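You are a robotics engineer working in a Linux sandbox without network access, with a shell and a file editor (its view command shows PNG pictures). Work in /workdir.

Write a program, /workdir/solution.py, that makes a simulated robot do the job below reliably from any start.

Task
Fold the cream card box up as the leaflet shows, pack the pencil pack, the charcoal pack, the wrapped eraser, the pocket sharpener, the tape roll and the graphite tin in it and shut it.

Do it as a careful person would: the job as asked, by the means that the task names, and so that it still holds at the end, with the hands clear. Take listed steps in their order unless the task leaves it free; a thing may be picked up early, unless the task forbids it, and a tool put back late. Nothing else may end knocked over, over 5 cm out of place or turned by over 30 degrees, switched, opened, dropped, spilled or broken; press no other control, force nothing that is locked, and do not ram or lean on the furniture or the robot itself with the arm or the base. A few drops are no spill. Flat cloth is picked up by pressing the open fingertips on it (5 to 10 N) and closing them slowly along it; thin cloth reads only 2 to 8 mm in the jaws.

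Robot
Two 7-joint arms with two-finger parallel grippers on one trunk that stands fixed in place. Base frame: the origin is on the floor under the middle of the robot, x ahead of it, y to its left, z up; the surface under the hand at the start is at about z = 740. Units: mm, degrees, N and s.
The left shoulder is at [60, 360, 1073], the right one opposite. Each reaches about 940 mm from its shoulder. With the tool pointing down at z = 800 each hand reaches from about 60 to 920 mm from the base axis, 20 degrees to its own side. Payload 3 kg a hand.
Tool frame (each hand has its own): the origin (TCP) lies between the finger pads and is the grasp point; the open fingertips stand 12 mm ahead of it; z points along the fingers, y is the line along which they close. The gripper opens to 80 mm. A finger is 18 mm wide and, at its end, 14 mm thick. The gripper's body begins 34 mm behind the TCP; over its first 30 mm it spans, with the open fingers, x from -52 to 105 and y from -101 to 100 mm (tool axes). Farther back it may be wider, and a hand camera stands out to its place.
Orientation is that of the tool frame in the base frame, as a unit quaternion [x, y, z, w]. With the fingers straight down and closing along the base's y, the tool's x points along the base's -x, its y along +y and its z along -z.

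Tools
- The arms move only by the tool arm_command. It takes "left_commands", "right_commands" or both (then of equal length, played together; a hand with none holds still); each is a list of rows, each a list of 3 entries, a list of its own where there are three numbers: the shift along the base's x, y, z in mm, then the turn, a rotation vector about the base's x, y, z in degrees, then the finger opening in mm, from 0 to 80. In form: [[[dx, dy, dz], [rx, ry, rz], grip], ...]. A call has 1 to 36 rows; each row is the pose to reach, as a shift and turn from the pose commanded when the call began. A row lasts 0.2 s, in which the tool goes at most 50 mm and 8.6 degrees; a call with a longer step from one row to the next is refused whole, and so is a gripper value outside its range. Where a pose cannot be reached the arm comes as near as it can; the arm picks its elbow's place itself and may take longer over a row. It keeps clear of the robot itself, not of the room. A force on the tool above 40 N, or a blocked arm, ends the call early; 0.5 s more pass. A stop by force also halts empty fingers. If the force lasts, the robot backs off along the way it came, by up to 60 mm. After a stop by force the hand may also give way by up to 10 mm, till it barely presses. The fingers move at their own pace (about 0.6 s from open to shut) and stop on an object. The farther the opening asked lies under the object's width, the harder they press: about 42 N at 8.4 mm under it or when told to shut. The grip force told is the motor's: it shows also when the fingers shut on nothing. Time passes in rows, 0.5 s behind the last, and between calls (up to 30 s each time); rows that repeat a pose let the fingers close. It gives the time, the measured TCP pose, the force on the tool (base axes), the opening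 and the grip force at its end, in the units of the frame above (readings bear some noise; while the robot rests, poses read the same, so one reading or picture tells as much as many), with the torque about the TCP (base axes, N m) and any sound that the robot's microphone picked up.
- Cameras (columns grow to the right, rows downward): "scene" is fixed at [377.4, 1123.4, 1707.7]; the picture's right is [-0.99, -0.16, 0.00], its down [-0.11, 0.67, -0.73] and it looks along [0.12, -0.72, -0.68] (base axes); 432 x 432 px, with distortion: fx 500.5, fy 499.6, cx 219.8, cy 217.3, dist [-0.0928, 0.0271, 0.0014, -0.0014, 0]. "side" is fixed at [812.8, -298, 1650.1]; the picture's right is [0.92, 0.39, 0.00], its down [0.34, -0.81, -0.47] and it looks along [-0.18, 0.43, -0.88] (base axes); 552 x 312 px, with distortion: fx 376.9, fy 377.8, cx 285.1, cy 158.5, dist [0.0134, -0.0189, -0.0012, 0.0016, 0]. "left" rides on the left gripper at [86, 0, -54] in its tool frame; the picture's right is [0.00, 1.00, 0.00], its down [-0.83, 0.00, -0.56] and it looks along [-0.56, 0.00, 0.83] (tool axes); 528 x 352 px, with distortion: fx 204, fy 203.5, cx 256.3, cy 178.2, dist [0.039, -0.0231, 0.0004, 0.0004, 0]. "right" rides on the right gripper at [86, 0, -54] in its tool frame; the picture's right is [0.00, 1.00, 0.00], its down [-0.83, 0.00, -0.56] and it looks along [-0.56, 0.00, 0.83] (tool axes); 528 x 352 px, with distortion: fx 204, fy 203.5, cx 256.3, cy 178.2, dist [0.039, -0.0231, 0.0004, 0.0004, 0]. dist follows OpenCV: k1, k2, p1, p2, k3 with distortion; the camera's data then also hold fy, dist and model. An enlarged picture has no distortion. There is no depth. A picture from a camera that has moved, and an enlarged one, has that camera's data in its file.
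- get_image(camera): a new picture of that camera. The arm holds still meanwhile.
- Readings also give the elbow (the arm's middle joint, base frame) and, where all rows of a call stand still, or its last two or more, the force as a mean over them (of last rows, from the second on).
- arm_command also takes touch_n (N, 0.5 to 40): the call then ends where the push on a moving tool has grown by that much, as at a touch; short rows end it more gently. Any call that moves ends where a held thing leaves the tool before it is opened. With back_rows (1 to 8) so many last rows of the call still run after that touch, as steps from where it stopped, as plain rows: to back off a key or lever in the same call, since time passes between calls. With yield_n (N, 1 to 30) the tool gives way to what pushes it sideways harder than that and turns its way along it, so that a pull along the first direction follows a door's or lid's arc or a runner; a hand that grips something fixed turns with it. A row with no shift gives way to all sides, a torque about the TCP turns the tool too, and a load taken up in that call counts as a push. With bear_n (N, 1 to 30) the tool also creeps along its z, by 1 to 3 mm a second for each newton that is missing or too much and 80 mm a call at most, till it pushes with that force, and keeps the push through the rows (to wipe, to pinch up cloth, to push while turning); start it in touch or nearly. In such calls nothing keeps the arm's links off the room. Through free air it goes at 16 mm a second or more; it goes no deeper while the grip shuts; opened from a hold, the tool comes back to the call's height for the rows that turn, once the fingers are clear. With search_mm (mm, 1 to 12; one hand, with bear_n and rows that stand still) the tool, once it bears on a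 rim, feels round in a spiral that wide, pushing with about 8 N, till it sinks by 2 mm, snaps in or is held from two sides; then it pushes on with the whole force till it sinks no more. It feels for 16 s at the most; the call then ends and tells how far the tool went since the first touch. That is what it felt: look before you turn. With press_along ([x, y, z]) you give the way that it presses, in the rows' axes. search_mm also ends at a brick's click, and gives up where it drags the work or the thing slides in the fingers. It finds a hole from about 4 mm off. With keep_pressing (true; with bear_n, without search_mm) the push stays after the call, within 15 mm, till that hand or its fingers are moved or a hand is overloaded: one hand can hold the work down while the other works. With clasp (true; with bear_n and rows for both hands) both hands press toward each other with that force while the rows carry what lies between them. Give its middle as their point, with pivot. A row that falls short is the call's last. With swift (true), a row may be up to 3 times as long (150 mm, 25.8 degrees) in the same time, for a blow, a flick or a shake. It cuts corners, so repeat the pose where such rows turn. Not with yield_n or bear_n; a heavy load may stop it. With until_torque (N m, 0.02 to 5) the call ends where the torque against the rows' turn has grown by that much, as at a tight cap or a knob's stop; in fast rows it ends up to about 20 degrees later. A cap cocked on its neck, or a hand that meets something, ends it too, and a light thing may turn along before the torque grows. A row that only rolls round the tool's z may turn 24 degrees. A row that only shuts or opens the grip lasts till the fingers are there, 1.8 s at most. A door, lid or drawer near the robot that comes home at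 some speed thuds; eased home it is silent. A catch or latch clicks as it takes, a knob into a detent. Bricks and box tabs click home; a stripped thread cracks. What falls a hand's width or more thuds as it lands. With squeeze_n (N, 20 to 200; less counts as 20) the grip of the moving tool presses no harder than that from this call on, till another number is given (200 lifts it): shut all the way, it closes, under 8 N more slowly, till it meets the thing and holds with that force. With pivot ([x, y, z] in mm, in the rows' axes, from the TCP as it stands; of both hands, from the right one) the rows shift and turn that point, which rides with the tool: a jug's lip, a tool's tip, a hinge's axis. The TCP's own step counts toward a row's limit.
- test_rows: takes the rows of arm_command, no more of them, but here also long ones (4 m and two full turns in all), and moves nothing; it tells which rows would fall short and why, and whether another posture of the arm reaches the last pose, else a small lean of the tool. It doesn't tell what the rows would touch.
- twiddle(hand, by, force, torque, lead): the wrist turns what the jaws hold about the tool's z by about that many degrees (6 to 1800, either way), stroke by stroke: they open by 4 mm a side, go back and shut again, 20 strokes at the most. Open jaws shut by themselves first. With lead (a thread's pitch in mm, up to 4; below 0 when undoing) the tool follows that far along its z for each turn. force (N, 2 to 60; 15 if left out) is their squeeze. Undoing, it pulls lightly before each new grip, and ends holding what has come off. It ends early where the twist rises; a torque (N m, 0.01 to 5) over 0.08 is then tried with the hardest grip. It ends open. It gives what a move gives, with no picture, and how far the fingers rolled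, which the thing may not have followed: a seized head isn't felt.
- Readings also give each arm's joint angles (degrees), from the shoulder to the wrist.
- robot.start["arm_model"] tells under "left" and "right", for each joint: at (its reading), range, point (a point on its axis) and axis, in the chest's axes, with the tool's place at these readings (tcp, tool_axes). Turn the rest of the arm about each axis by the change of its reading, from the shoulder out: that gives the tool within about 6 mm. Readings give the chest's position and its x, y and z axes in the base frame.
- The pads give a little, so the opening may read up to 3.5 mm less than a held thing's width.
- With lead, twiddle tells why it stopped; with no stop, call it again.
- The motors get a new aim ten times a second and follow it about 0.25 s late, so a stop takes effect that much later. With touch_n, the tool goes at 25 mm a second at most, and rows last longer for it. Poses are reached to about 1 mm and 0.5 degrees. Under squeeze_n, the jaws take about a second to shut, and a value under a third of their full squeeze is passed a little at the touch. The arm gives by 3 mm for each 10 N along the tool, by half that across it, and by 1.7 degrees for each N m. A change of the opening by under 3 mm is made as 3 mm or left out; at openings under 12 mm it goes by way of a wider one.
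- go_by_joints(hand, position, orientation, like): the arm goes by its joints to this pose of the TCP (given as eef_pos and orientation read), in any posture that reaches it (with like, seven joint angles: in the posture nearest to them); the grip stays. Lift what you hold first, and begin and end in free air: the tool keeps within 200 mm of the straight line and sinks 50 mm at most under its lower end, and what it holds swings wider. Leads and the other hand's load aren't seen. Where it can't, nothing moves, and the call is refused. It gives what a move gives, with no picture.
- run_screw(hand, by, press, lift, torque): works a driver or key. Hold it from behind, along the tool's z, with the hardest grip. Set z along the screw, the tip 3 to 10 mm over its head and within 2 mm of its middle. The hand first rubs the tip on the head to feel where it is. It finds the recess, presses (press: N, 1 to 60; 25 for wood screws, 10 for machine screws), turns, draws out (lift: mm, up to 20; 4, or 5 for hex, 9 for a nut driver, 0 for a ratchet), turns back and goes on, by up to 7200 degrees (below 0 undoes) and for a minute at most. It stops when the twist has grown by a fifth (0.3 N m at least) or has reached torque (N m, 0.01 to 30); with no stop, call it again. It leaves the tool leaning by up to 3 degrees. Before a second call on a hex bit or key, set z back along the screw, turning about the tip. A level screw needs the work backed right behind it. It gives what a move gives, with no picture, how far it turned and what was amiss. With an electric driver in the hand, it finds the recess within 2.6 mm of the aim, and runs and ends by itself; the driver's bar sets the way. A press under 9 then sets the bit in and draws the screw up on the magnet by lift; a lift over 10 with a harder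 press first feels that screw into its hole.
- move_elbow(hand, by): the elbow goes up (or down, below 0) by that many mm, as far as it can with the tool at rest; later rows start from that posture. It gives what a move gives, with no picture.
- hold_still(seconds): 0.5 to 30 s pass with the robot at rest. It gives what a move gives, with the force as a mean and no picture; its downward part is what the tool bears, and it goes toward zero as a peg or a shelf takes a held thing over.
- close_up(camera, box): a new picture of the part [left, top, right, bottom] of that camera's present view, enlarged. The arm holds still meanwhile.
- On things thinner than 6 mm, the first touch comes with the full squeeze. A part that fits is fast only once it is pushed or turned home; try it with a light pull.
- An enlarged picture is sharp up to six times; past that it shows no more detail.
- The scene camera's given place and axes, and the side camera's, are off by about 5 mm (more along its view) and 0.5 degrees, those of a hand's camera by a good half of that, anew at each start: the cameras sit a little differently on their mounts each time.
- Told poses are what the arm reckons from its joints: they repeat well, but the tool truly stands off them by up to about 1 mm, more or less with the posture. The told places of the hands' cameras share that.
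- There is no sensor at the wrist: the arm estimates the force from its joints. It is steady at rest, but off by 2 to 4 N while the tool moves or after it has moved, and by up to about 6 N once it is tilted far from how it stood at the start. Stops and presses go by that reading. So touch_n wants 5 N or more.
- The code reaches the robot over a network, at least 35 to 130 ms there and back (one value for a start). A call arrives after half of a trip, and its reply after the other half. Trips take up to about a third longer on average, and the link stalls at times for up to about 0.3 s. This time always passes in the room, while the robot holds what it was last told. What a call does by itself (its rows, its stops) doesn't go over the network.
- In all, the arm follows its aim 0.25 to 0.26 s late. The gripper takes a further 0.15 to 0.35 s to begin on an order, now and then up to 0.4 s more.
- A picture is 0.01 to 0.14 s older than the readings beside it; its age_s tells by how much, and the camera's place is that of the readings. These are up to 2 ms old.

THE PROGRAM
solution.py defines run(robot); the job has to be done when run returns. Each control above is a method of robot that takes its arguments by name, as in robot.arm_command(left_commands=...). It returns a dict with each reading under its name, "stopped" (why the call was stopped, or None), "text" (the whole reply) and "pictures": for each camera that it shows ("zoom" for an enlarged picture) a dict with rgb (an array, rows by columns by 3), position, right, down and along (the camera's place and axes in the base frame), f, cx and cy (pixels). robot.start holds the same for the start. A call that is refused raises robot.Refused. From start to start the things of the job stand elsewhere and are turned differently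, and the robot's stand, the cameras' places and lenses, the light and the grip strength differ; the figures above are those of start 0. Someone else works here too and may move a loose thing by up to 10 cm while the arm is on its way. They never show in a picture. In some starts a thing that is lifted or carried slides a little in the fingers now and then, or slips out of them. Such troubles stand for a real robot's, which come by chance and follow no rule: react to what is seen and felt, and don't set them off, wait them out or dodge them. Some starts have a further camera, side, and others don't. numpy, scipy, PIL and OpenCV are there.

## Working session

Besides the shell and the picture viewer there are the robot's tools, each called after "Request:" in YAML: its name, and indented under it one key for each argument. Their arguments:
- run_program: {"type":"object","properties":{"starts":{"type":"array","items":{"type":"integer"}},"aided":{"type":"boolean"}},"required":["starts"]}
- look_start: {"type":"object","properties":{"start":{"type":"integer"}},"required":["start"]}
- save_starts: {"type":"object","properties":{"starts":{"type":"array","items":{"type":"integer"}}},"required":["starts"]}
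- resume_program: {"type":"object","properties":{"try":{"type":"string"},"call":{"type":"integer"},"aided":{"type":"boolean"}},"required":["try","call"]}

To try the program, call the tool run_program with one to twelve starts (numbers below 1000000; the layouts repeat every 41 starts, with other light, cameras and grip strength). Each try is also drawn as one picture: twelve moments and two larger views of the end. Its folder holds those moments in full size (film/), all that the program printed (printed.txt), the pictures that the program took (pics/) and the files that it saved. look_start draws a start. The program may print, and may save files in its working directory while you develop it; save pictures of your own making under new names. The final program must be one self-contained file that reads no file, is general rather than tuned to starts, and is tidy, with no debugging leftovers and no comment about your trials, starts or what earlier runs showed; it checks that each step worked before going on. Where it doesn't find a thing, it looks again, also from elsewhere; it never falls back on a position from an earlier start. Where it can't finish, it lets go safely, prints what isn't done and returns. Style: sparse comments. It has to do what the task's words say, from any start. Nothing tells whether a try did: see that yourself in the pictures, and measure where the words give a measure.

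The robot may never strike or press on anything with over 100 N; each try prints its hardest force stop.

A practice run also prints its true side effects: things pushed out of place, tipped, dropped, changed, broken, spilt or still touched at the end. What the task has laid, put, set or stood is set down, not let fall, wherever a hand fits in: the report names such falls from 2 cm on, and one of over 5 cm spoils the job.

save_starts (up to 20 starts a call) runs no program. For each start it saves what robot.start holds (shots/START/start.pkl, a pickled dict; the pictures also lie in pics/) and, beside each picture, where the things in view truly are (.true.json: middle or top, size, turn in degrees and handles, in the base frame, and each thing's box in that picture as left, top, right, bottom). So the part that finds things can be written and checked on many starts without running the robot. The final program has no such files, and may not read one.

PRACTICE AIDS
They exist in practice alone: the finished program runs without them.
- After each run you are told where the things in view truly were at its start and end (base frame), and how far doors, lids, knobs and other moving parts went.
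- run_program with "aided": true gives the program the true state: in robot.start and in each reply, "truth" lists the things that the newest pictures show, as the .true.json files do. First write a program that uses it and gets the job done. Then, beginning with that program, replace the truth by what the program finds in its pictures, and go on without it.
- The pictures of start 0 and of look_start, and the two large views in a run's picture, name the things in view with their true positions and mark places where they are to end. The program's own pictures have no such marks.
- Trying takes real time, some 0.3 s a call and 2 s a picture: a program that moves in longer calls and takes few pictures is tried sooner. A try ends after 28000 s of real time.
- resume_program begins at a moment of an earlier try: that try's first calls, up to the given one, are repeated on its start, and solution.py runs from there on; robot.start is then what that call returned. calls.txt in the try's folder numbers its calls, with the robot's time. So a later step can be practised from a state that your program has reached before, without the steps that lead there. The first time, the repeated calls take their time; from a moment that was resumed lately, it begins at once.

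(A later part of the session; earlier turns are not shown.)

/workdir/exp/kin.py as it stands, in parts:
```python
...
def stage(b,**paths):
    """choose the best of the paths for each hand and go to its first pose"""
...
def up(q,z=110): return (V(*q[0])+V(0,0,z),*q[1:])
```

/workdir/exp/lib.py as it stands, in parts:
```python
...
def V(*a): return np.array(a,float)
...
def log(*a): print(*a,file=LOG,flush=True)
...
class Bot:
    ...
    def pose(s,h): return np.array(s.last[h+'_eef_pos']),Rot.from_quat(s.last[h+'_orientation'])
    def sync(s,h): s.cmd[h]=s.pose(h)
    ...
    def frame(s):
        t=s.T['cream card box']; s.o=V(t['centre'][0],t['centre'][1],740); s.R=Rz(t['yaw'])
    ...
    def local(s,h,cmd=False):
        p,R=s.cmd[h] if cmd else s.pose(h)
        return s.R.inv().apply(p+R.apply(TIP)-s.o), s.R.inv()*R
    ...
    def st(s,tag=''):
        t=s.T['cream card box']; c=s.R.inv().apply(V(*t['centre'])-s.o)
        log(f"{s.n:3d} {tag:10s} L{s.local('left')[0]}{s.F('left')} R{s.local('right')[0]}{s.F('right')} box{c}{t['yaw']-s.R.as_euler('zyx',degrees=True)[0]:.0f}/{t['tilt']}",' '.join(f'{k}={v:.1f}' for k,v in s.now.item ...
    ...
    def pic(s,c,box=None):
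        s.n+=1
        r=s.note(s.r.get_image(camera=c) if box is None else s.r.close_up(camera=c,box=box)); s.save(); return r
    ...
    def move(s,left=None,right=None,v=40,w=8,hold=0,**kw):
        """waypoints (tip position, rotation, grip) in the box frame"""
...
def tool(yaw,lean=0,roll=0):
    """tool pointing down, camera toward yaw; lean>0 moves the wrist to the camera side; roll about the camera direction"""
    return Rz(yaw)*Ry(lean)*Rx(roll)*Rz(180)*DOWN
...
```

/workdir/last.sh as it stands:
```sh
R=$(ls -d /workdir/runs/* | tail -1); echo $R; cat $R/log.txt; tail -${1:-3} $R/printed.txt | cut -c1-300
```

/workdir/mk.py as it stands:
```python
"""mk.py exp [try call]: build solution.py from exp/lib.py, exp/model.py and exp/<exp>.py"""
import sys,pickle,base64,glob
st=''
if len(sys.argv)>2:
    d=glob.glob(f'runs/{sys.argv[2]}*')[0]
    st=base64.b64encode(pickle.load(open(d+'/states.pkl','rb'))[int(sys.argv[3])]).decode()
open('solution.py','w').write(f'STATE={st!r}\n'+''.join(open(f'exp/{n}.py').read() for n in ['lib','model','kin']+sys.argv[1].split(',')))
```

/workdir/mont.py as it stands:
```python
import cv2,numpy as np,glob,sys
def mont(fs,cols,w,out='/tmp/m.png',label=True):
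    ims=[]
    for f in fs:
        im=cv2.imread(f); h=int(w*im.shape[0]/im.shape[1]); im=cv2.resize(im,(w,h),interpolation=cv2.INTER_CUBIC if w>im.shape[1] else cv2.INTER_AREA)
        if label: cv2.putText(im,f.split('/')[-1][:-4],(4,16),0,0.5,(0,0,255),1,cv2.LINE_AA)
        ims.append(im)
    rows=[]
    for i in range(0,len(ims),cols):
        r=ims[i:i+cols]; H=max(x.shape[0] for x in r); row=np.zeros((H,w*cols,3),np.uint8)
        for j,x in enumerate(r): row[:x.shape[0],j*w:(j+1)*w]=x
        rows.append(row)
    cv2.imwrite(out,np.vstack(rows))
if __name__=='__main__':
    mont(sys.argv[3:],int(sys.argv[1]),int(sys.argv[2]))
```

```bash
cd /workdir; cat runs/042_start2/log.txt; ls runs/042_start2 runs/042_start2/pics runs/042_start2/film; for r in 039 040 041; do echo == $r; cat runs/${r}_start2/log.txt; done; ls pics start0/pics
```

```text
145 above      L[  1.6 180.7 210.6][ 0.7 -0.1  0. ] R[ 56.3 -66.1  59.6][ 0.3  1.  -0.5] box[0. 0. 2.]-0/0 RF=89.6 wt=69.8 iw=108.4 fw=89.8 Rs=90.1 RB=86.0 Ls=90.1
       0.0 31.3
148 z50        L[  1.6 180.4 210.7][ 1.5 -0.4  0.6] R[ -0.1 -70.8  51.2][-0.6 -0.4  3.1] box[0. 0. 1.]-0/0 wt=69.8 iw=108.3 fw=89.8 RF=89.6 Rs=90.1 Ls=90.1 RB=86.0 LB=86.2
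       0.0 31.3
149 z47        L[  1.5 180.3 210.8][ 1.5 -0.4  0.6] R[ -0.  -70.5  51.1][-1.7 -2.4  7.3] box[0. 0. 1.]-0/0 wt=69.9 iw=108.2 fw=89.8 RF=89.6 Rs=90.1 Ls=90.1 RB=86.0 LB=86.2
       0.0 31.5
150 z44        L[  1.5 180.3 210.9][ 1.4 -0.4  0.5] R[  0.2 -70.1  50.7][-1.5 -2.5 12.1] box[0. 0. 1.]-0/0 wt=70.0 iw=108.0 fw=89.8 RF=89.6 Rs=90.1 Ls=90.1 RB=86.0 LB=86.2
       0.0 31.4
151 z41        L[  1.3 180.2 211. ][ 1.4 -0.4  0.5] R[  0.3 -69.8  50.6][-4.1 -4.6 17.6] box[-0.3  1.   1. ]-0/0 wt=70.0 iw=107.9 fw=89.9 RF=89.6 Rs=90.1 Ls=90.1 RB=86.0 LB=86.2
       0.0 31.6
152 z38        L[  1.4 180.2 211.1][ 1.4 -0.5  0.5] R[  0.3 -69.5  50.6][-5.2 -6.3 23. ] box[-0.3  1.   1. ]-0/0 wt=69.3 iw=108.6 fw=90.5 RF=90.0 Rs=90.1 Ls=90.1 RB=86.0 LB=86.2
       0.0 32.1
153 off        L[  1.8 180.5 210.7][ 1.4 -0.4  0.5] R[  0.  -71.   69.8][ 1.   0.5 -0.3] box[0. 0. 2.]-0/0 wt=70.1 iw=107.6 fw=89.7 RF=89.6 Rs=90.1 Ls=90.1 RB=86.0 LB=86.2
       0.0 31.0
155 astride    L[  1.8 180.5 210.7][ 0.8 -0.4  0.3] R[ 55.5 -72.9   9.6][ 0.9  1.  -2.1] box[0. 0. 2.]-0/0 RF=89.6 fw=89.7 iw=107.6 wt=70.1 Rs=90.1 RB=86.0 Ls=90.1
       29.9 0.1
156 shut       L[  1.8 180.5 210.7][ 0.9 -0.4  0.3] R[ 55.5 -72.9   9.8][ 0.8  1.2 -2. ] box[-0.3  1.   2. ]-0/0 RF=89.7 fw=90.1 iw=112.0 wt=68.0 Rs=90.0 RB=85.9 Ls=90.0
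       9.2 42.9
157 z7         L[  1.7 180.5 210.8][ 0.9 -0.4  0.4] R[ 55.8 -72.5   9.8][-0.3 -0.6  3. ] box[0.7 1.2 2. ]-0/0 RF=89.7 fw=90.1 iw=112.0 wt=68.0 Rs=90.0 RB=85.9 Ls=90.0
       9.2 42.8
158 z4         L[  1.6 180.4 210.8][ 0.9 -0.4  0.4] R[ 56.2 -72.    9.7][-0.1 -1.   8. ] box[0.7 1.2 2. ]-0/0 RF=89.7 fw=90.1 iw=112.0 wt=68.0 Rs=90.0 RB=85.9 Ls=90.0
       9.2 43.2
159 z1         L[  1.4 180.2 211. ][ 0.9 -0.4  0.4] R[ 56.3 -71.9   9.6][-2.3 -4.7 13.8] box[0.7 1.2 2. ]-0/0 RF=89.7 fw=90.1 iw=111.9 wt=68.1 Rs=90.0 RB=85.9 Ls=90.0
       9.2 43.0
161 open       L[  1.8 180.5 210.7][ 0.9 -0.4  0.4] R[ 56.1 -73.    8.6][ 0.6  0.7 -1. ] box[ 1.1 -8.   2. ]-1/0 RF=89.5 iw=86.0 fw=87.4 wt=68.9 Rs=90.0 RB=85.8 Ls=90.0
       30.3 0.9
162 up         L[  1.7 180.4 210.7][ 0.5 -0.8  1.6] R[ 55.4 -72.8  99.9][ 1.2  0.1 -2.2] box[  3.6 -13.5  65. ]-0/15 RF=89.4 iw=81.3 fw=86.7 wt=68.2 Rs=90.0 RB=85.8 Ls=90.0 bw=1.1
       30.3 1.1
runs/042_start2:
calls.txt
film
film.png
log.txt
pics
printed.txt
replies.txt
solution.py
states.pkl

runs/042_start2/film:
00_292s.png
01_292s.png
02_302s.png
03_302s.png
04_302s.png
05_302s.png
06_320s.png
07_320s.png
08_320s.png
09_320s.png
10_335s.png
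11_335s.png

runs/042_start2/pics:
187_scene.json
187_scene.png
208_right.json
208_right.png
209_zoom.json
209_zoom.png
== 039
127 90 42      L[-33.4  85.2   4. ][-1.1  4.3 27.3] R[ 27.7 -58.   51. ][ 2.2 -1.9  1.9] box[0. 0. 1.]-0/0 iw=10.0 wt=78.4 LB=86.2 fw=90.5 RF=90.3 Rs=89.5 LF=90.1
128 100 42     L[-33.4  85.2   4. ][-1.1  4.4 27.3] R[ 27.9 -56.7  44.3][ 0.8 -1.2  4.3] box[0. 0. 1.]-0/0 iw=10.0 wt=87.3 LB=86.2 fw=90.5 RF=90.3 Rs=89.5 LF=90.0
129 110 42     L[-33.4  85.1   4. ][-1.   4.4 27.3] R[ 28.1 -56.6  38.1][ 0.6 -3.   4.6] box[0. 0. 1.]-0/0 iw=10.4 wt=95.7 fw=90.5 LB=86.2 RF=90.0 Rs=89.9 LF=90.0
130 120 42     L[-33.4  85.1   4. ][-1.   4.4 27.3] R[ 27.9 -57.4  32.3][1.1 0.2 6. ] box[0. 0. 1.]-0/0 iw=15.9 wt=98.3 fw=90.6 LB=86.2 RF=90.1 Rs=90.0 LF=90.1
131 130 40     L[-33.4  85.1   4. ][-1.   4.3 27.3] R[ 27.8 -59.7  27.2][2.1 2.5 4. ] box[0. 0. 1.]-0/0 iw=26.4 wt=98.4 fw=90.5 LB=86.2 RF=90.0 Rs=90.0 LF=90.0
132 140 35     L[-33.4  85.1   4. ][-1.1  4.3 27.3] R[ 27.1 -61.4  22.2][1.8 3.9 3.2] box[0. 0. 1.]-0/0 iw=36.6 wt=98.4 fw=90.5 LB=86.2 RF=90.0 Rs=90.1 LF=90.0
133 150 29     L[-33.3  85.1   4. ][-0.8  3.8 27.3] R[ 26.7 -63.6  17.7][-0.2  3.7  3.6] box[0. 0. 1.]-0/0 iw=47.3 fw=90.5 wt=98.2 LB=86.2 RF=90.0 Rs=90.1 LF=90.0
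134 160 23     L[-33.2  84.9   4. ][-0.7  3.5 27.2] R[ 26.8 -66.6  15.3][0.2 4.7 3.9] box[0. 0. 1.]-0/0 iw=58.1 fw=90.4 wt=97.9 LB=86.2 RF=89.9 LF=89.9 Rs=90.1
135 16         L[-33.2  84.9   4. ][-0.5  3.5 27.1] R[ 27.  -68.3  15.1][-2.   2.2  7. ] box[0. 0. 1.]-0/0 iw=72.6 fw=89.7 wt=88.4 LB=86.2 RF=89.6 LF=89.6 Rs=90.1
20.1 24.6
136 shut       L[-33.2  84.9   4. ][-0.3  3.3 27. ] R[ 27.1 -69.4  15.3][-1.   3.8  8. ] box[ 0.3 -1.   1. ]-0/0 iw=80.0 fw=89.3 wt=83.9 LB=86.2 RF=89.6 LF=89.6 Rs=90.1
18.0 35.4
137 open       L[-33.2  84.8   4. ][-0.7  3.3 27.4] R[ 27.  -70.3  15.6][0.9 2.  0.5] box[ 0.3 -1.   1. ]-0/0 fw=87.2 iw=71.6 wt=78.4 LB=86.2 RF=89.5 LF=89.5 Rs=90.1
138 up         L[-33.9  85.6 149.2][ 0.6 -1.6  0.2] R[ 28.  -73.8 149.2][ 0.   0.7 -0.8] box[ 0.5 -1.9  2. ]-0/0 iw=43.9 wt=56.6 LB=86.1 RF=87.5 fw=52.2 LF=87.5 Rs=90.1
142 end        L[ -0.  120.4 200. ][ 0.6 -1.   1.2] R[  -0.1 -120.6  199.4][-0.4 -0.  -0.5] box[ 0.5 -1.9  2. ]-0/0 iw=43.9 wt=56.6 fw=52.2 LF=87.5 RF=87.5 LB=86.1 RB=85.9
== 040
137 z14        L[-33.2  84.8   4. ][-0.5  3.3 27.3] R[ 26.9 -70.   15.6][0.3 1.7 2.5] box[ 0.3 -1.   1. ]-0/0 iw=87.3 fw=90.0 wt=78.6 LB=86.2 RF=89.6 LF=89.6 Rs=90.1
       16.7 30.0
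   >> stopped in row 4 (left hand): the force on the tool passed its limit at 45 N (the readings are from after the stop); the commanded pose is now the measured one
138 halt       L[-32.7  85.    4.5][-1.   3.3 28.3] R[ 28.  -72.2  16.4][-1.1  0.6 -1.3] box[1.7 1.5 2. ]-0/0 iw=109.9 fw=90.0 wt=70.2 LB=86.2 RF=89.6 LF=89.6 Rs=90.1
     q [-8, 29, 9, 136, -20, 15, 3] [283, 379, 1310] [36, 57, 13, 78, -15, 47, -112] [298, -164, 1180]
== 041
138 0          L[-32.7  85.    4.5][-1.   3.3 28.3] R[ 27.8 -72.4  16.3][-1.1  0.6 -1.3] box[1.7 1.5 2. ]-0/0 iw=109.9 fw=90.0 wt=70.2 LB=86.2 RF=89.6 Rs=90.1 Ls=90.1
       9.2 26.4
139 open       L[-32.7  85.1   4.2][ 0.3 -2.   4.9] R[ 27.5 -72.5  16.4][ 2.1  0.7 -1.5] box[1.7 1.5 1. ]-0/0 iw=108.5 fw=89.7 wt=69.7 LB=86.2 RF=89.6 Rs=90.1 Ls=90.1
140 up         L[-30.6  86.7 160.8][ 1.  -1.7 -0.1] R[ 27.8 -73.6 149.4][ 0.6  0.5 -2.1] box[1.7 1.5 2. ]-0/0 wt=69.8 iw=108.4 fw=89.8 RF=89.6 LB=86.2 Rs=90.1 RB=86.0
144 end        L[  4.  181.7 210.6][ 0.7 -0.5  0.6] R[ 59.9 -20.4 149.6][-0.4  0.2  0. ] box[1.7 1.5 2. ]-0/0 wt=69.8 Rs=90.1 iw=108.4 fw=89.8 RB=86.0 LF=89.6 Ls=90.1
pics:

start0/pics:
000_left.json
000_left.png
000_right.json
000_right.png
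000_scene.json
000_scene.png
000_side.json
000_side.png
```

```bash
cd /workdir; python3 -c "
import json
d=json.load(open('shots/2/pics/000_scene.true.json'))
for t in d['things']: print(t)
print([k for k in d])
"; tail -1 runs/042_start2/replies.txt | head -c 6000
```

```text
{'name': 'cream card box', 'centre': [540.0, 159.0, 741.0], 'size': [203.0, 153.0, 3.0], 'yaw': -94.0, 'tilt': 0, 'foot_top_z': [740.0, 743.0], 'box': [208, 216, 305, 297]}
{'name': 'pencil pack', 'centre': [459.0, -186.0, 753.0], 'size': [135.0, 28.0, 17.0], 'yaw': 105.0, 'tilt': 0, 'foot_top_z': [745.0, 762.0], 'box': [338, 164, 358, 203]}
{'name': 'cream card box inside', 'top': [542.0, 159.0, 743.0], 'size': [176.0, 116.0], 'yaw': -94.0}
{'name': 'charcoal pack', 'centre': [521.0, -179.0, 753.0], 'size': [100.0, 26.0, 17.0], 'yaw': 105.0, 'tilt': 0, 'foot_top_z': [745.0, 762.0], 'box': [319, 161, 336, 191]}
{'name': 'wrapped eraser', 'centre': [590.0, -200.0, 753.0], 'size': [46.0, 24.0, 16.0], 'yaw': 105.0, 'tilt': 0, 'foot_top_z': [745.0, 761.0], 'box': [303, 154, 315, 170]}
{'name': 'pocket sharpener', 'centre': [565.0, -108.0, 755.0], 'size': [40.0, 28.0, 20.0], 'yaw': 105.0, 'tilt': 0, 'foot_top_z': [745.0, 765.0], 'box': [295, 176, 308, 192]}
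{'name': 'tape roll', 'centre': [652.0, -184.0, 754.0], 'size': [46.0, 44.0, 18.0], 'yaw': 105.0, 'tilt': 0, 'foot_top_z': [745.0, 763.0], 'box': [280, 149, 296, 164]}
{'name': 'graphite tin', 'centre': [627.0, -91.0, 754.0], 'size': [40.0, 40.0, 19.0], 'yaw': 105.0, 'tilt': 0, 'foot_top_z': [745.0, 764.0], 'box': [272, 171, 287, 186]}
{'name': 'cream card box back wall', 'centre': [640.0, 152.0, 741.0], 'moves': 'turns', 'axis': [-0.06, -1.0, 0.0], 'pivot': [617.0, 154.0, 741.0], 'now': -0.0, 'shut_open': [90.0, 0.0], 'box': [193, 207, 257, 264]}
{'name': 'goods tray', 'centre': [551.0, -161.0, 746.0], 'size': [230.0, 280.0, 12.0], 'yaw': 105.0, 'tilt': 0, 'foot_top_z': [740.0, 752.0], 'box': [256, 140, 371, 219]}
{'name': 'cream card box lid', 'centre': [735.0, 147.0, 741.0], 'moves': 'turns', 'axis': [-0.06, -1.0, 0.0], 'pivot': [664.0, 151.0, 741.0], 'now': 0.0, 'shut_open': [90.0, 0.0], 'box': [153, 184, 242, 253]}
{'name': 'cream card box left back ear', 'centre': [647.0, 277.0, 741.0], 'handles': [[667.0, 266.0, 741.0]], 'moves': 'turns', 'axis': [-0.06, -1.0, 0.0], 'pivot': [621.0, 280.0, 741.0], 'now': 0.0, 'shut_open': [90.0, 0.0], 'box': [183, 255, 208, 277]}
{'name': 'cream card box right back ear', 'centre': [632.0, 28.0, 741.0], 'handles': [[652.0, 31.0, 741.0]], 'moves': 'turns', 'axis': [-0.06, -1.0, 0.0], 'pivot': [605.0, 29.0, 741.0], 'now': 0.0, 'shut_open': [90.0, 0.0], 'box': [242, 199, 267, 216]}
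{'name': 'cream card box left side', 'centre': [548.0, 284.0, 741.0], 'moves': 'turns', 'axis': [1.0, -0.06, 0.0], 'pivot': [546.0, 260.0, 741.0], 'now': 0.0, 'shut_open': [90.0, 0.0], 'box': [196, 265, 257, 311]}
{'name': 'cream card box right side', 'centre': [532.0, 34.0, 741.0], 'moves': 'turns', 'axis': [-1.0, 0.06, 0.0], 'pivot': [534.0, 57.0, 741.0], 'now': 0.0, 'shut_open': [90.0, 0.0], 'box': [258, 206, 314, 243]}
{'name': 'cream card box left lid wing', 'centre': [745.0, 261.0, 741.0], 'handles': [[757.0, 273.0, 741.0]], 'moves': 'turns', 'axis': [1.0, -0.06, 0.0], 'pivot': [741.0, 243.0, 741.0], 'now': 0.0, 'shut_open': [90.0, 0.0], 'box': [149, 227, 192, 255]}
['time_s', 'things']
{"n": 165, "stopped": null, "text": "1.98 times; it has an f, cx and cy of its own", "1.98 times; it has an f, cx and cy of its own": "", "truth": [{"name": "cream card box", "centre": [561.0, 233.0, 742.0], "size": [203.0, 153.0, 3.0], "yaw": -16.0, "tilt": 0, "foot_top_z": [740.0, 743.0]}, {"name": "pencil pack", "centre": [459.0, -186.0, 753.0], "size": [135.0, 28.0, 17.0], "yaw": 105.0, "tilt": 0, "foot_top_z": [745.0, 762.0]}, {"name": "cream card box inside", "top": [561.0, 234.0, 743.0], "size": [176.0, 116.0], "yaw": -16.0}, {"name": "charcoal pack", "centre": [521.0, -179.0, 753.0], "size": [100.0, 26.0, 17.0], "yaw": 105.0, "tilt": 0, "foot_top_z": [745.0, 762.0]}, {"name": "wrapped eraser", "centre": [590.0, -200.0, 753.0], "size": [46.0, 24.0, 16.0], "yaw": 105.0, "tilt": 0, "foot_top_z": [745.0, 761.0]}, {"name": "pocket sharpener", "centre": [565.0, -108.0, 755.0], "size": [40.0, 28.0, 20.0], "yaw": 105.0, "tilt": 0, "foot_top_z": [745.0, 765.0]}, {"name": "tape roll", "centre": [652.0, -184.0, 754.0], "size": [46.0, 44.0, 18.0], "yaw": 105.0, "tilt": 0, "foot_top_z":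 [745.0, 763.0]}, {"name": "graphite tin", "centre": [627.0, -91.0, 754.0], "size": [40.0, 40.0, 19.0], "yaw": 105.0, "tilt": 0, "foot_top_z": [745.0, 764.0]}, {"name": "cream card box inner wall", "centre": [538.0, 155.0, 788.0], "handles": [[543.0, 170.0, 790.0]], "moves": "turns", "axis": [-0.96, 0.27, 0.0], "pivot": [532.0, 133.0, 785.0], "now": 65.5, "shut_open": [90.0, 0.0]}, {"name": "cream card box front wall", "centre": [536.0, 145.0, 760.0], "moves": "turns", "axis": [-0.96, 0.27, 0.0], "pivot": [540.0, 159.0, 741.0], "now": 52.3, "shut_open": [90.0, 0.0]}, {"name": "cream card box wall top", "centre": [532.0, 132.0, 782.0], "moves": "turns", "axis": [-0.96, 0.27, 0.0], "pivot": [532.0, 131.0, 779.0], "now": 54.8, "shut_open": [90.0, 0.0]}, {"name": "cream card box left front ear", "centre": [471.0, 181.0, 765.0], "handles": [[492.0, 174.0, 755.0]], "moves": "turns", "axis": [0.0, 0.0, 1.0], "pivot": [443.0, 190.0, 766.0], "now": 87.4, "shut_open": [90.0, 0.0]}, {"name": "cream card box right front ear", "centre": [610.0, 141.0, 765.0], "handles": [[587.0, 146.0, 761.0]], "moves": "turns", "axis": [0.0, 0.0, -1.0], "pivot": [638.0, 134.0, 766.0], "now": 87.4, "shut_open": [90.0, 0.0]}, {"name": "cream card box left side", "centre": [463.0, 261.0, 765.0], "moves": "turns", "axis": [0.27, 0.96, 0.0], "pivot": [463.0, 261.0, 742.0], "now": 90.0, "shut_open": [90.0, 0.0]}, {"name": "cream card box right side", "centre": [658.0, 205.0, 765.0], "moves": "turns", "axis": [-0.27, -0.96, 0.0], "pivot": [658.0, 205.0, 742.0], "now": 90.0, "shut_open": [90.0, 0.0]}, {"name": "cream card box left back ear", "centre": [509.0, 325.0, 765.0], "handles": [[529.0, 321.0, 755.0]], "moves": "turns", "axis": [0.0, 0.0, -1.0], "pivot": [483.0, 331.0, 766.0], "now": 86.0, "shut_open":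 [90.0, 0.0]}]}
```

```bash
cd /workdir; ls runs/*/pics | head -150 | tr '\n' ' '; grep -l leaflet runs/*/log.txt; for r in 003 004 005; do cat runs/${r}_start2/calls.txt | head -30; done
```

```text
runs/003_start2/pics: 000_left.json 000_left.png 000_right.json 000_right.png 000_scene.json 000_scene.png 000_side.json 000_side.png 001_zoom.json 001_zoom.png 002_zoom.json 002_zoom.png 003_zoom.json 003_zoom.png 004_zoom.json 004_zoom.png 005_zoom.json 005_zoom.png 006_zoom.json 006_zoom.png  runs/004_start2/pics: 000_left.json 000_left.png 000_right.json 000_right.png 000_scene.json 000_scene.png 000_side.json 000_side.png 003_left.json 003_left.png 004_zoom.json 004_zoom.png 007_left.json 007_left.png 008_zoom.json 008_zoom.png  runs/005_start2/pics: 000_left.json 000_left.png 000_right.json 000_right.png 000_scene.json 000_scene.png 000_side.json 000_side.png 003_left.json 003_left.png 004_zoom.json 004_zoom.png 005_zoom.json 005_zoom.png 006_zoom.json 006_zoom.png 007_zoom.json 007_zoom.png 008_zoom.json 008_zoom.png 009_zoom.json 009_zoom.png  runs/006_start2/pics: 000_left.json 000_left.png 000_right.json 000_right.png 000_scene.json 000_scene.png 000_side.json 000_side.png 005_right.json 005_right.png 006_zoom.json 006_zoom.png 007_zoom.json 007_zoom.png 009_zoom.json 009_zoom.png 010_zoom.json 010_zoom.png  runs/007_start2/pics: 000_left.json 000_left.png 000_right.json 000_right.png 000_scene.json 000_scene.png 000_side.json 000_side.png 005_zoom.json 005_zoom.png 006_zoom.json 006_zoom.png 008_zoom.json 008_zoom.png 009_zoom.json 009_zoom.png  runs/008_start2/pics: 000_left.json 000_left.png 000_right.json 000_right.png 000_scene.json 000_scene.png 000_side.json 000_side.png 005_zoom.json 005_zoom.png 006_zoom.json 006_zoom.png 008_zoom.json 008_zoom.png 009_zoom.json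 009_zoom.png  runs/009_start2/pics: 000_left.json 000_left.png 000_right.json 000_right.png 000_scene.json 000_scene.png 000_side.json 000_side.png 002_left.json 002_left.png 014_zoom.json 014_zoom.png 028_left.json 028_left.png 032_left.json 032_left.png  runs/010_start2/pics: 000_left.json 000_left.png 000_right.json 000_right.png 000_scene.json 000_scene.png 000_side.json 000_side.png 002_left.json 002_left.png 018_zoom.json 1 0.1 s close_up
2 0.2 s close_up
3 0.3 s close_up
4 0.4 s close_up
5 0.5 s close_up
6 0.6 s close_up
1 1.3 s go_by_joints
2 3.1 s go_by_joints
3 3.2 s get_image
4 3.3 s close_up
5 5.1 s go_by_joints
6 5.2 s get_image
7 5.3 s close_up
1 2.1 s go_by_joints
2 4.1 s go_by_joints
3 4.1 s get_image
4 4.2 s close_up
5 4.3 s close_up
6 4.4 s close_up
7 4.5 s close_up
8 4.6 s close_up
9 4.7 s close_up
```

```bash
cd /workdir; python3 mont.py 2 1400 runs/041_start2/pics/*right.png runs/041_start2/pics/*zoom.png runs/042_start2/pics/*right.png runs/042_start2/pics/*zoom.png; ls runs/041_start2/pics
```

```text
184_left.json
184_left.png
185_right.json
185_right.png
186_scene.json
186_scene.png[ WARN:0@0.023] global loadsave.cpp:275 findDecoder imread_('runs/041_start2/pics/*zoom.png'): can't open/read file: check file path/integrity
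Traceback (most recent call last):
  File "/workdir/mont.py", line 15, in <module>
    mont(sys.argv[3:],int(sys.argv[1]),int(sys.argv[2]))
    ~~~~^^^^^^^^^^^^^^^^^^^^^^^^^^^^^^^^^^^^^^^^^^^^^^^^
  File "/workdir/mont.py", line 5, in mont
    im=cv2.imread(f); h=int(w*im.shape[0]/im.shape[1]); im=cv2.resize(im,(w,h),interpolation=cv2.INTER_CUBIC if w>im.shape[1] else cv2.INTER_AREA)
                              ^^^^^^^^
AttributeError: 'NoneType' object has no attribute 'shape'
```

```bash
cd /workdir; python3 mont.py 2 700 runs/041_start2/pics/184_left.png runs/041_start2/pics/185_right.png runs/042_start2/pics/208_right.png runs/042_start2/pics/209_zoom.png; cp /tmp/m.png /tmp/m1.png; python3 mont.py 3 560 runs/005_start2/pics/00[4-9]_zoom.png
```

```text
(no output)
```

View /tmp/m1.png

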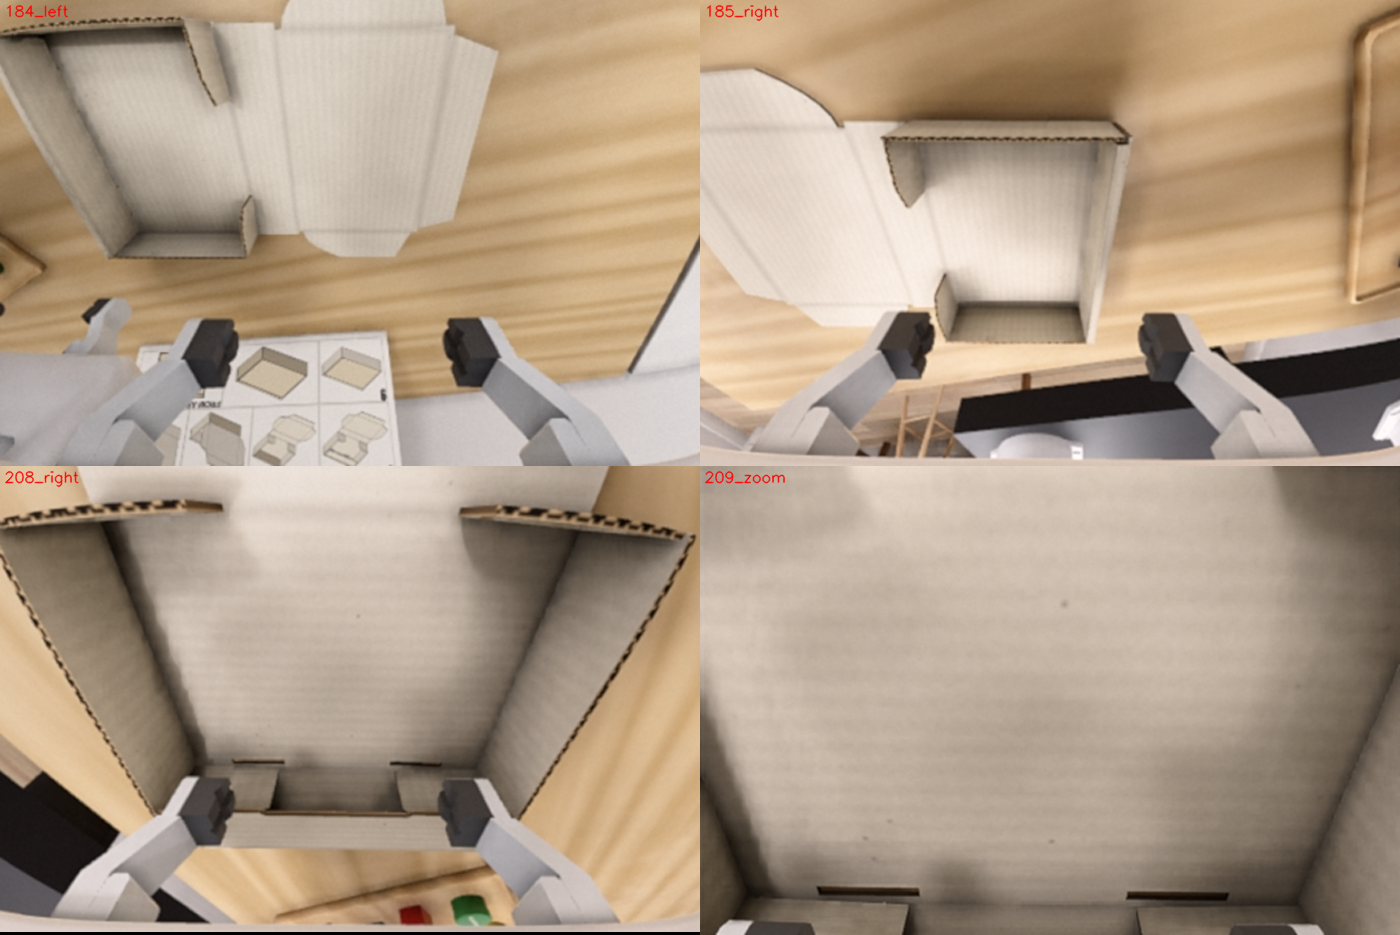

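View /tmp/m.png

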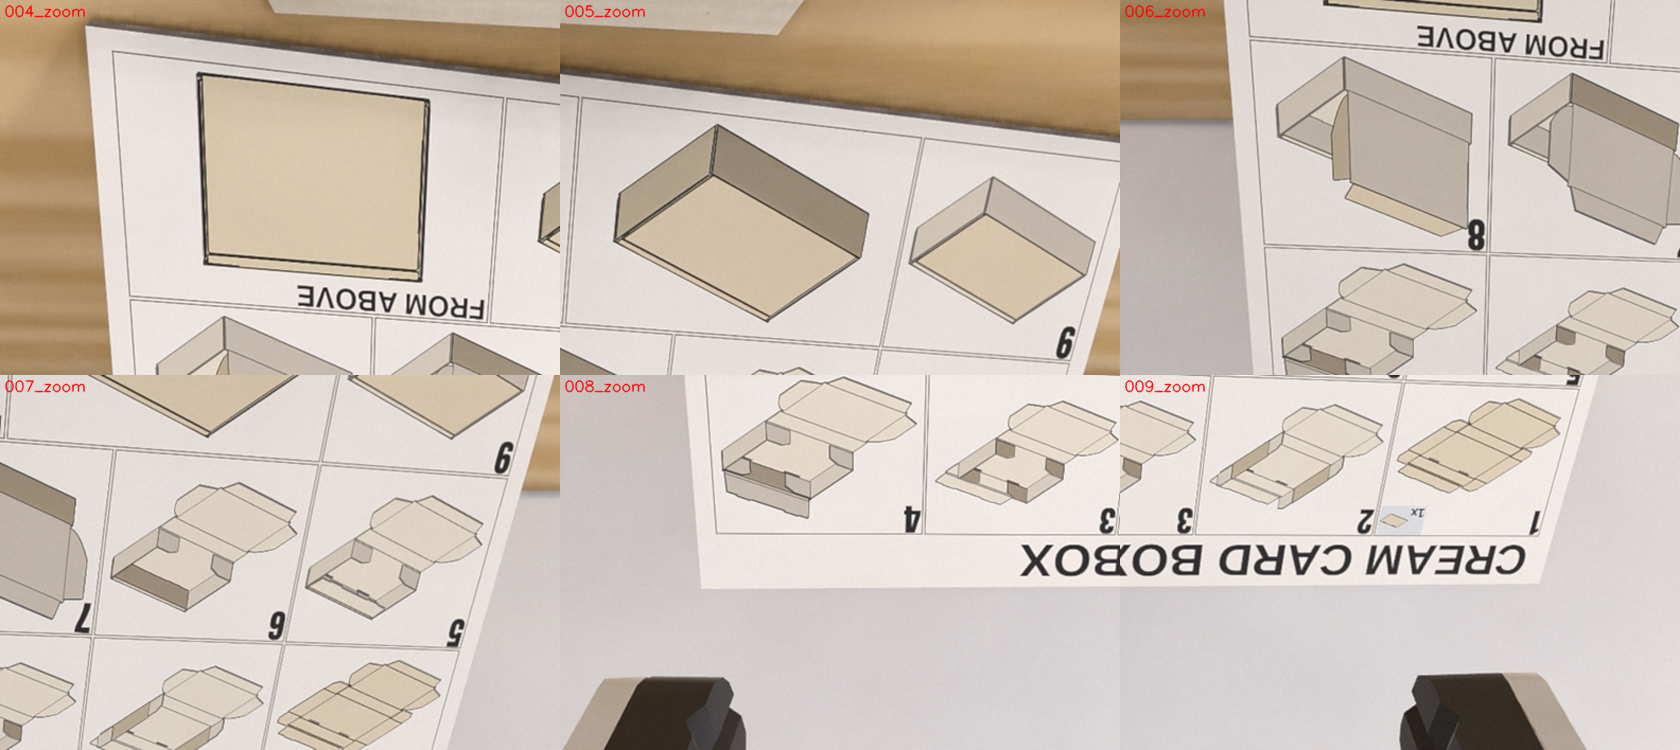

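```bash
cd /workdir; cat topv.py | head -40; cat >> exp/lib.py <<'EOF'
def zoom(b,c,P,half,show=False):
    """close-up round a point of the box frame"""
    if c in ('left','right'):
        p,R=b.pose(c); q=R.inv().apply(b.o+b.R.apply(P)-p)-V(86,0,-54); cam=b.r.start['pictures'].get(c) or {'f':204,'cx':256.3,'cy':178.2}
        d=q@V(-.56,0,.83); u=256.3+204*q[1]/d; v=178.2+204*(q@V(-.83,0,-.56))/d; k=204*half/d
    return b.pic(c,[int(max(0,u-k)),int(max(0,v-k*2/3)),int(min(528,u+k)),int(min(352,v+k*2/3))])
EOF
sed -i "s/; cam=b.r.start\['pictures'\].get(c) or {'f':204,'cx':256.3,'cy':178.2}//" exp/lib.py
cat > exp/e7.py <<'EOF'
def run(robot):
    b=Bot(robot); b.frame(); b.sync('left'); b.strict=False
    def S(t): b.st(t); log('      ',b.last['right_grip_width'],b.last['right_grasp_force'])
    b.move(right=((60,-120,200),tool(0),80))
    L=[((56,20,62),tool(90,20),80),((56,-45,62),tool(90,0),80),((-56,-45,62),tool(90,0),80),((-56,20,62),tool(90,20),80)]
    stage(b,left=[[up(L[0])]+L])
    for q in L:
        b.move(left=q,hold=1); S('look'); zoom(b,'left',V(q[0][0],-69,6),35)
EOF
python3 mk.py steps,e7 041 144
```

```text
import numpy as np,pickle,cv2
def project(c,P):
    d=np.asarray(P,float)-c['position']; z=d@np.array(c['along']); x=d@np.array(c['right'])/z; y=d@np.array(c['down'])/z
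    if 'dist' in c:
        k1,k2,p1,p2,k3=c['dist']; r=x*x+y*y; k=1+r*(k1+r*(k2+r*k3))
        x,y=x*k+2*p1*x*y+p2*(r+2*x*x),y*k+p1*(r+2*y*y)+2*p2*x*y
        x=np.where(r>2.6,1e3,x)
    return np.stack([np.where(z>1,c['f']*x+c['cx'],-9),c.get('fy',c['f'])*y+c['cy']],-1)
def top(c,x0,x1,y0,y1,s,z=740):
    X,Y=np.meshgrid(np.arange(x1,x0,-s),np.arange(y1,y0,-s),indexing='ij')
    uv=project(c,np.stack([X,Y,X*0+z],-1)).astype(np.float32)
    return cv2.remap(c['rgb'],uv[...,0],uv[...,1],cv2.INTER_LINEAR)
if __name__=='__main__':
    T=[]
    for s in range(40):
        c=pickle.load(open(f'shots/{s}/start.pkl','rb'))['pictures']['scene']
        im=top(c,200,1100,-500,900,5)[...,::-1].copy()
        for x in (400,600,800,1000):
            for y in (-300,0,300,600): cv2.drawMarker(im,((900-y)//5,(1100-x)//5),(0,0,255),cv2.MARKER_CROSS,5)
        cv2.putText(im,str(s),(3,14),0,.5,(0,255,255),1); T.append(im)
    cv2.imwrite('/tmp/m.png',np.vstack([np.hstack(T[i:i+7]+[T[0]*0]*(7-len(T[i:i+7]))) for i in range(0,40,7)]))
```

Request:
resume_program:
  try: "041_start2"
  call: 144
  aided: true

```text
start 2: the program ran to its end; ended at 313 s after 11 calls; force stops 0; side effects: none; picture: runs/043_start2/film.png
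truly, at the start (base frame, mm): cream card box middle [540.0, 159.0, 741.0], turned -94.0 degrees; pencil pack middle [459.0, -186.0, 753.0], turned 105.0 degrees; cream card box inside top [542.0, 159.0, 743.0], turned -94.0 degrees; charcoal pack middle [521.0, -179.0, 753.0], turned 105.0 degrees; wrapped eraser middle [590.0, -200.0, 753.0], turned 105.0 degrees; pocket sharpener middle [565.0, -108.0, 755.0], turned 105.0 degrees; tape roll middle [652.0, -184.0, 754.0], turned 105.0 degrees; graphite tin middle [627.0, -91.0, 754.0], turned 105.0 degrees; cream card box back wall middle [640.0, 152.0, 741.0], turned to -0.0 degrees (shut 90.0, open 0.0); goods tray middle [551.0, -161.0, 746.0], turned 105.0 degrees; cream card box lid middle [735.0, 147.0, 741.0], turned to 0.0 degrees (shut 90.0, open 0.0); cream card box left back ear middle [647.0, 277.0, 741.0], turned to 0.0 degrees (shut 90.0, open 0.0); cream card box right back ear middle [632.0, 28.0, 741.0], turned to 0.0 degrees (shut 90.0, open 0.0); cream card box left side middle [548.0, 284.0, 741.0], turned to 0.0 degrees (shut 90.0, open 0.0); cream card box right side middle [532.0, 34.0, 741.0], turned to 0.0 degrees (shut 90.0, open 0.0); cream card box left lid wing middle [745.0, 261.0, 741.0], turned to 0.0 degrees (shut 90.0, open 0.0)
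truly, at the end (base frame, mm): cream card box middle [562.0, 241.0, 742.0], turned -15.0 degrees; pencil pack middle [459.0, -186.0, 753.0], turned 105.0 degrees; cream card box inside top [562.0, 242.0, 743.0], turned -15.0 degrees; charcoal pack middle [521.0, -179.0, 753.0], turned 105.0 degrees; wrapped eraser middle [590.0, -200.0, 753.0], turned 105.0 degrees; pocket sharpener middle [565.0, -108.0, 755.0], turned 105.0 degrees; tape roll middle [652.0, -184.0, 754.0], turned 105.0 degrees; graphite tin middle [627.0, -91.0, 754.0], turned 105.0 degrees; cream card box left side middle [464.0, 267.0, 765.0], turned to 90.1 degrees (shut 90.0, open 0.0); cream card box left back ear middle [509.0, 333.0, 765.0], turned to 86.2 degrees (shut 90.0, open 0.0); cream card box left front ear middle [473.0, 189.0, 765.0], turned to 89.6 degrees (shut 90.0, open 0.0); cream card box wall top middle [543.0, 170.0, 790.0], turned to 69.8 degrees (shut 90.0, open 0.0); cream card box inner wall middle [544.0, 174.0, 768.0], turned to 108.4 degrees (shut 90.0, open 0.0); cream card box back wall middle [588.0, 338.0, 742.0], turned to -0.0 degrees (shut 90.0, open 0.0); cream card box front wall middle [542.0, 167.0, 765.0], turned to 89.8 degrees (shut 90.0, open 0.0); cream card box right back ear middle [654.0, 294.0, 765.0], turned to 86.0 degrees (shut 90.0, open 0.0)
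truly, parts that move: cream card box back wall turns from 90 (shut) to 0 (open) degrees: -0 at the start, -0 to -0 on the way, -0 at the end; cream card box lid turns from 90 (shut) to 0 (open) degrees: 0 at the start, 0 to 0 on the way, -0 at the end; cream card box left back ear turns from 90 (shut) to 0 (open) degrees: 0 at the start, 0 to 86.2 on the way, 86.2 at the end; cream card box right back ear turns from 90 (shut) to 0 (open) degrees: 0 at the start, 0 to 86 on the way, 86 at the end; cream card box left side turns from 90 (shut) to 0 (open) degrees: 0 at the start, 0 to 90.1 on the way, 90.1 at the end; cream card box right side turns from 90 (shut) to 0 (open) degrees: 0 at the start, 0 to 90.1 on the way, 90.1 at the end; cream card box left lid wing turns from 90 (shut) to 0 (open) degrees: 0 at the start, 0 to 0 on the way, 0 at the end; cream card box wall top turns from 90 (shut) to 0 (open) degrees: 69.8 at the start, 69.8 to 69.8 on the way, 69.8 at the end
```

```bash
cd /workdir; sh last.sh; python3 mont.py 2 800 runs/043_start2/pics/*zoom.png
```

```text
/workdir/runs/043_start2
     stage room 20 99 gap -67 0 None [  -8.   18.   15.  119.   21.   49. -113.] [  28.   36.   17.   87.  -12.   59. -117.]
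148 look       L[55.7 19.9 62.7][ 0.2 -0.7  1.3] R[  59.7 -120.3  199.7][ 0.4  0.9 -1.2] box[0. 0. 2.]-0/0 Rs=90.1 RB=86.0 wt=69.8 iw=108.4 fw=89.8 LB=86.2 Ls=90.1
       79.9 0.0
   >> left hand out of reach, approached as far as the arm can: row 2 (row 2: the arm would meet the other arm; short by 16.0 mm and 5.0 degrees)
150 look       L[56.1 -8.3 62.5][ 0.1 -1.   0.5] R[  59.6 -120.8  199.8][ 0.1  1.9 -1.6] box[0. 0. 2.]-0/0 Rs=90.1 wt=69.8 RB=86.0 iw=108.4 fw=89.8 LF=89.6 LB=86.2
       79.9 0.0
   >> left hand out of reach, approached as far as the arm can: row 1 (row 1: the arm would meet the other arm; short by 37.0 mm and 4.0 degrees)
152 look       L[54.2 -9.4 62.4][ 0.7 -0.7  1. ] R[  59.4 -120.2  199.7][-0.1  1.9 -1.6] box[0. 0. 2.]-0/0 Rs=90.1 wt=69.8 iw=108.4 RB=86.0 fw=89.8 LF=89.6 LB=86.2
       79.9 0.0
154 look       L[-56.7  20.2  62.1][ 1.4 -0.9  1. ] R[  59.4 -120.3  199.8][-0.1  2.6 -1.3] box[0. 0. 2.]-0/0 Ls=90.1 LB=86.2 LF=89.6 wt=69.8 iw=108.4 fw=89.8 RB=86.0
       79.9 0.1
```

View /tmp/m.png

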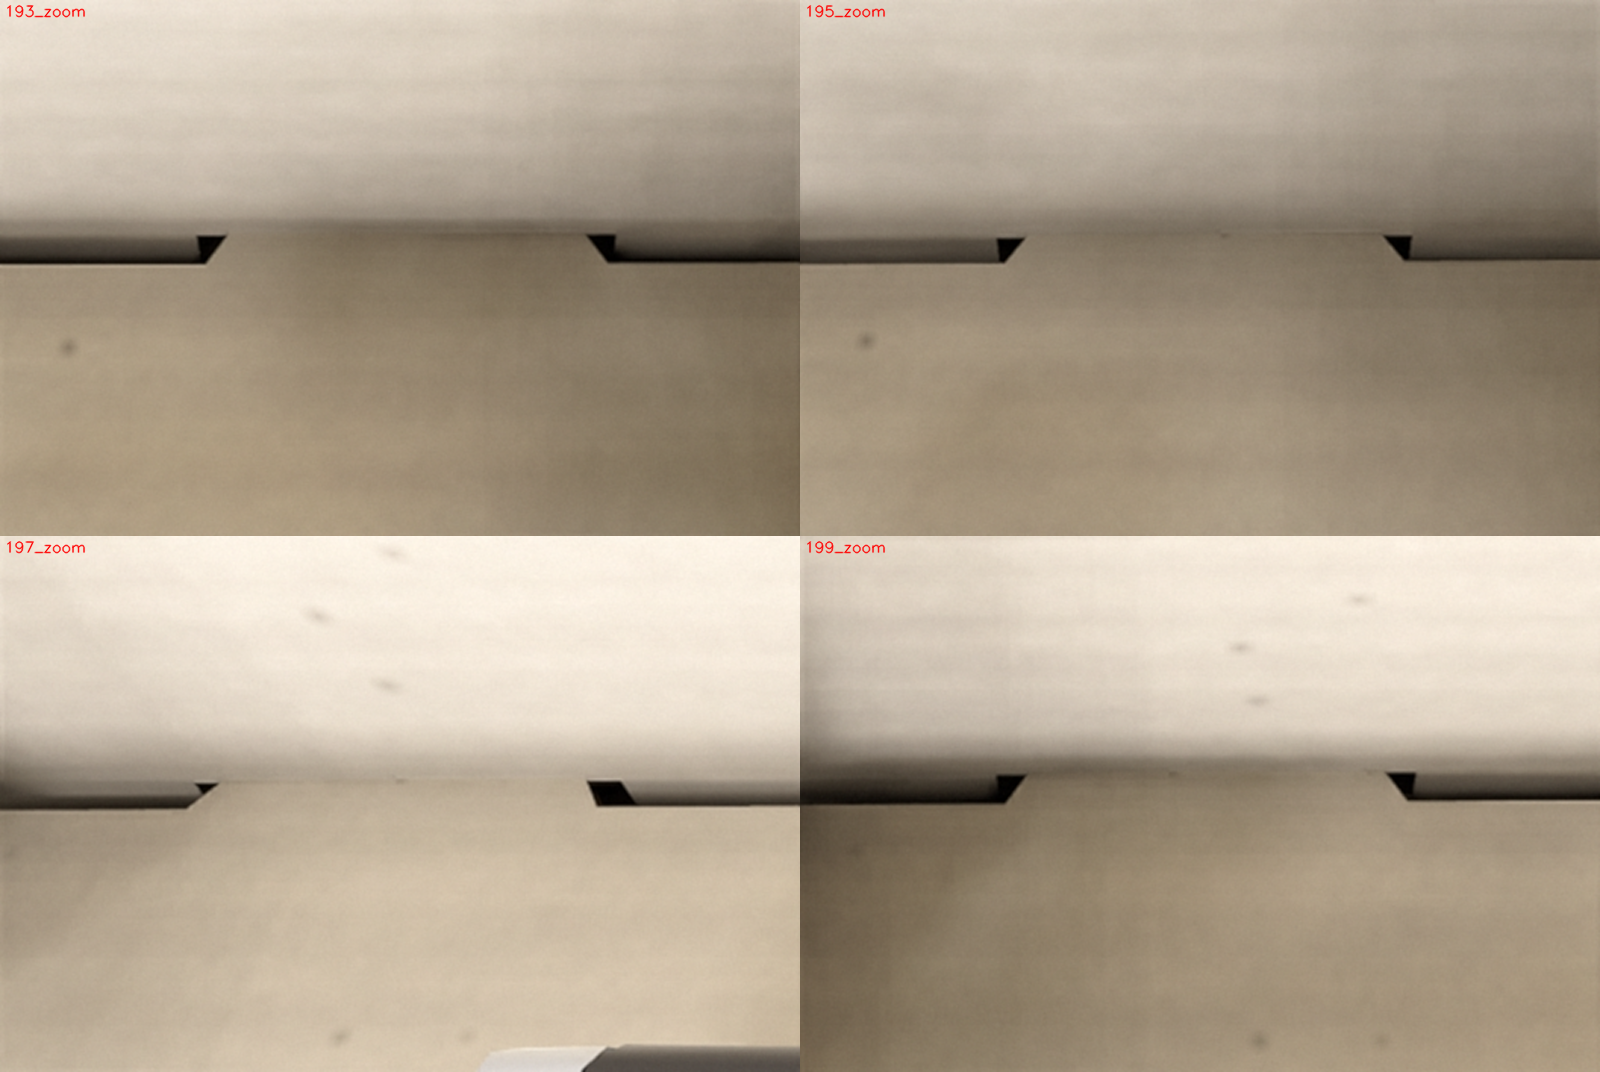

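```bash
cd /workdir; cat > exp/e7.py <<'EOF'
def run(robot):
    b=Bot(robot); b.sync('left'); b.sync('right'); b.strict=False
    def S(t): b.st(t); log('      ',b.last['right_grip_width'],b.last['right_grasp_force'])
    S('0')
    p=b.local('left')[0]; b.move(left=(V(p[0],p[1],-4.5),),v=4,hold=2); S('held')
    p=b.local('right')[0]
    b.move(right=(p,None,0),hold=6,squeeze_n=20); S('sq20')
    b.move(right=(p+V(0,-5,0),None,0),v=2,hold=2); S('pre')
    b.move(right=(None,None,13),hold=6); S('13')
    for d in (-4,-3,-2,-1,0):
        b.move(right=(p+V(0,d,0),),v=1,hold=2); S(f'{d}')
    b.move(right=(None,None,30),hold=3); S('open')
    b.move(right=((28,-73,70),),v=15); b.move(right=((0,-71,60),tool(0),0),hold=3); S('above')
    for z in (50,46,42,38):
        b.move(right=((0,-71,z),),v=3,hold=2); S(f'z{z}')
    b.move(right=((0,-71,120),),v=20,hold=2); S('off')
    b.move(left=((-34,85,120),),v=20,hold=2); S('off')
EOF
python3 mk.py steps,e7 040 138
```

```text
(no output)
```

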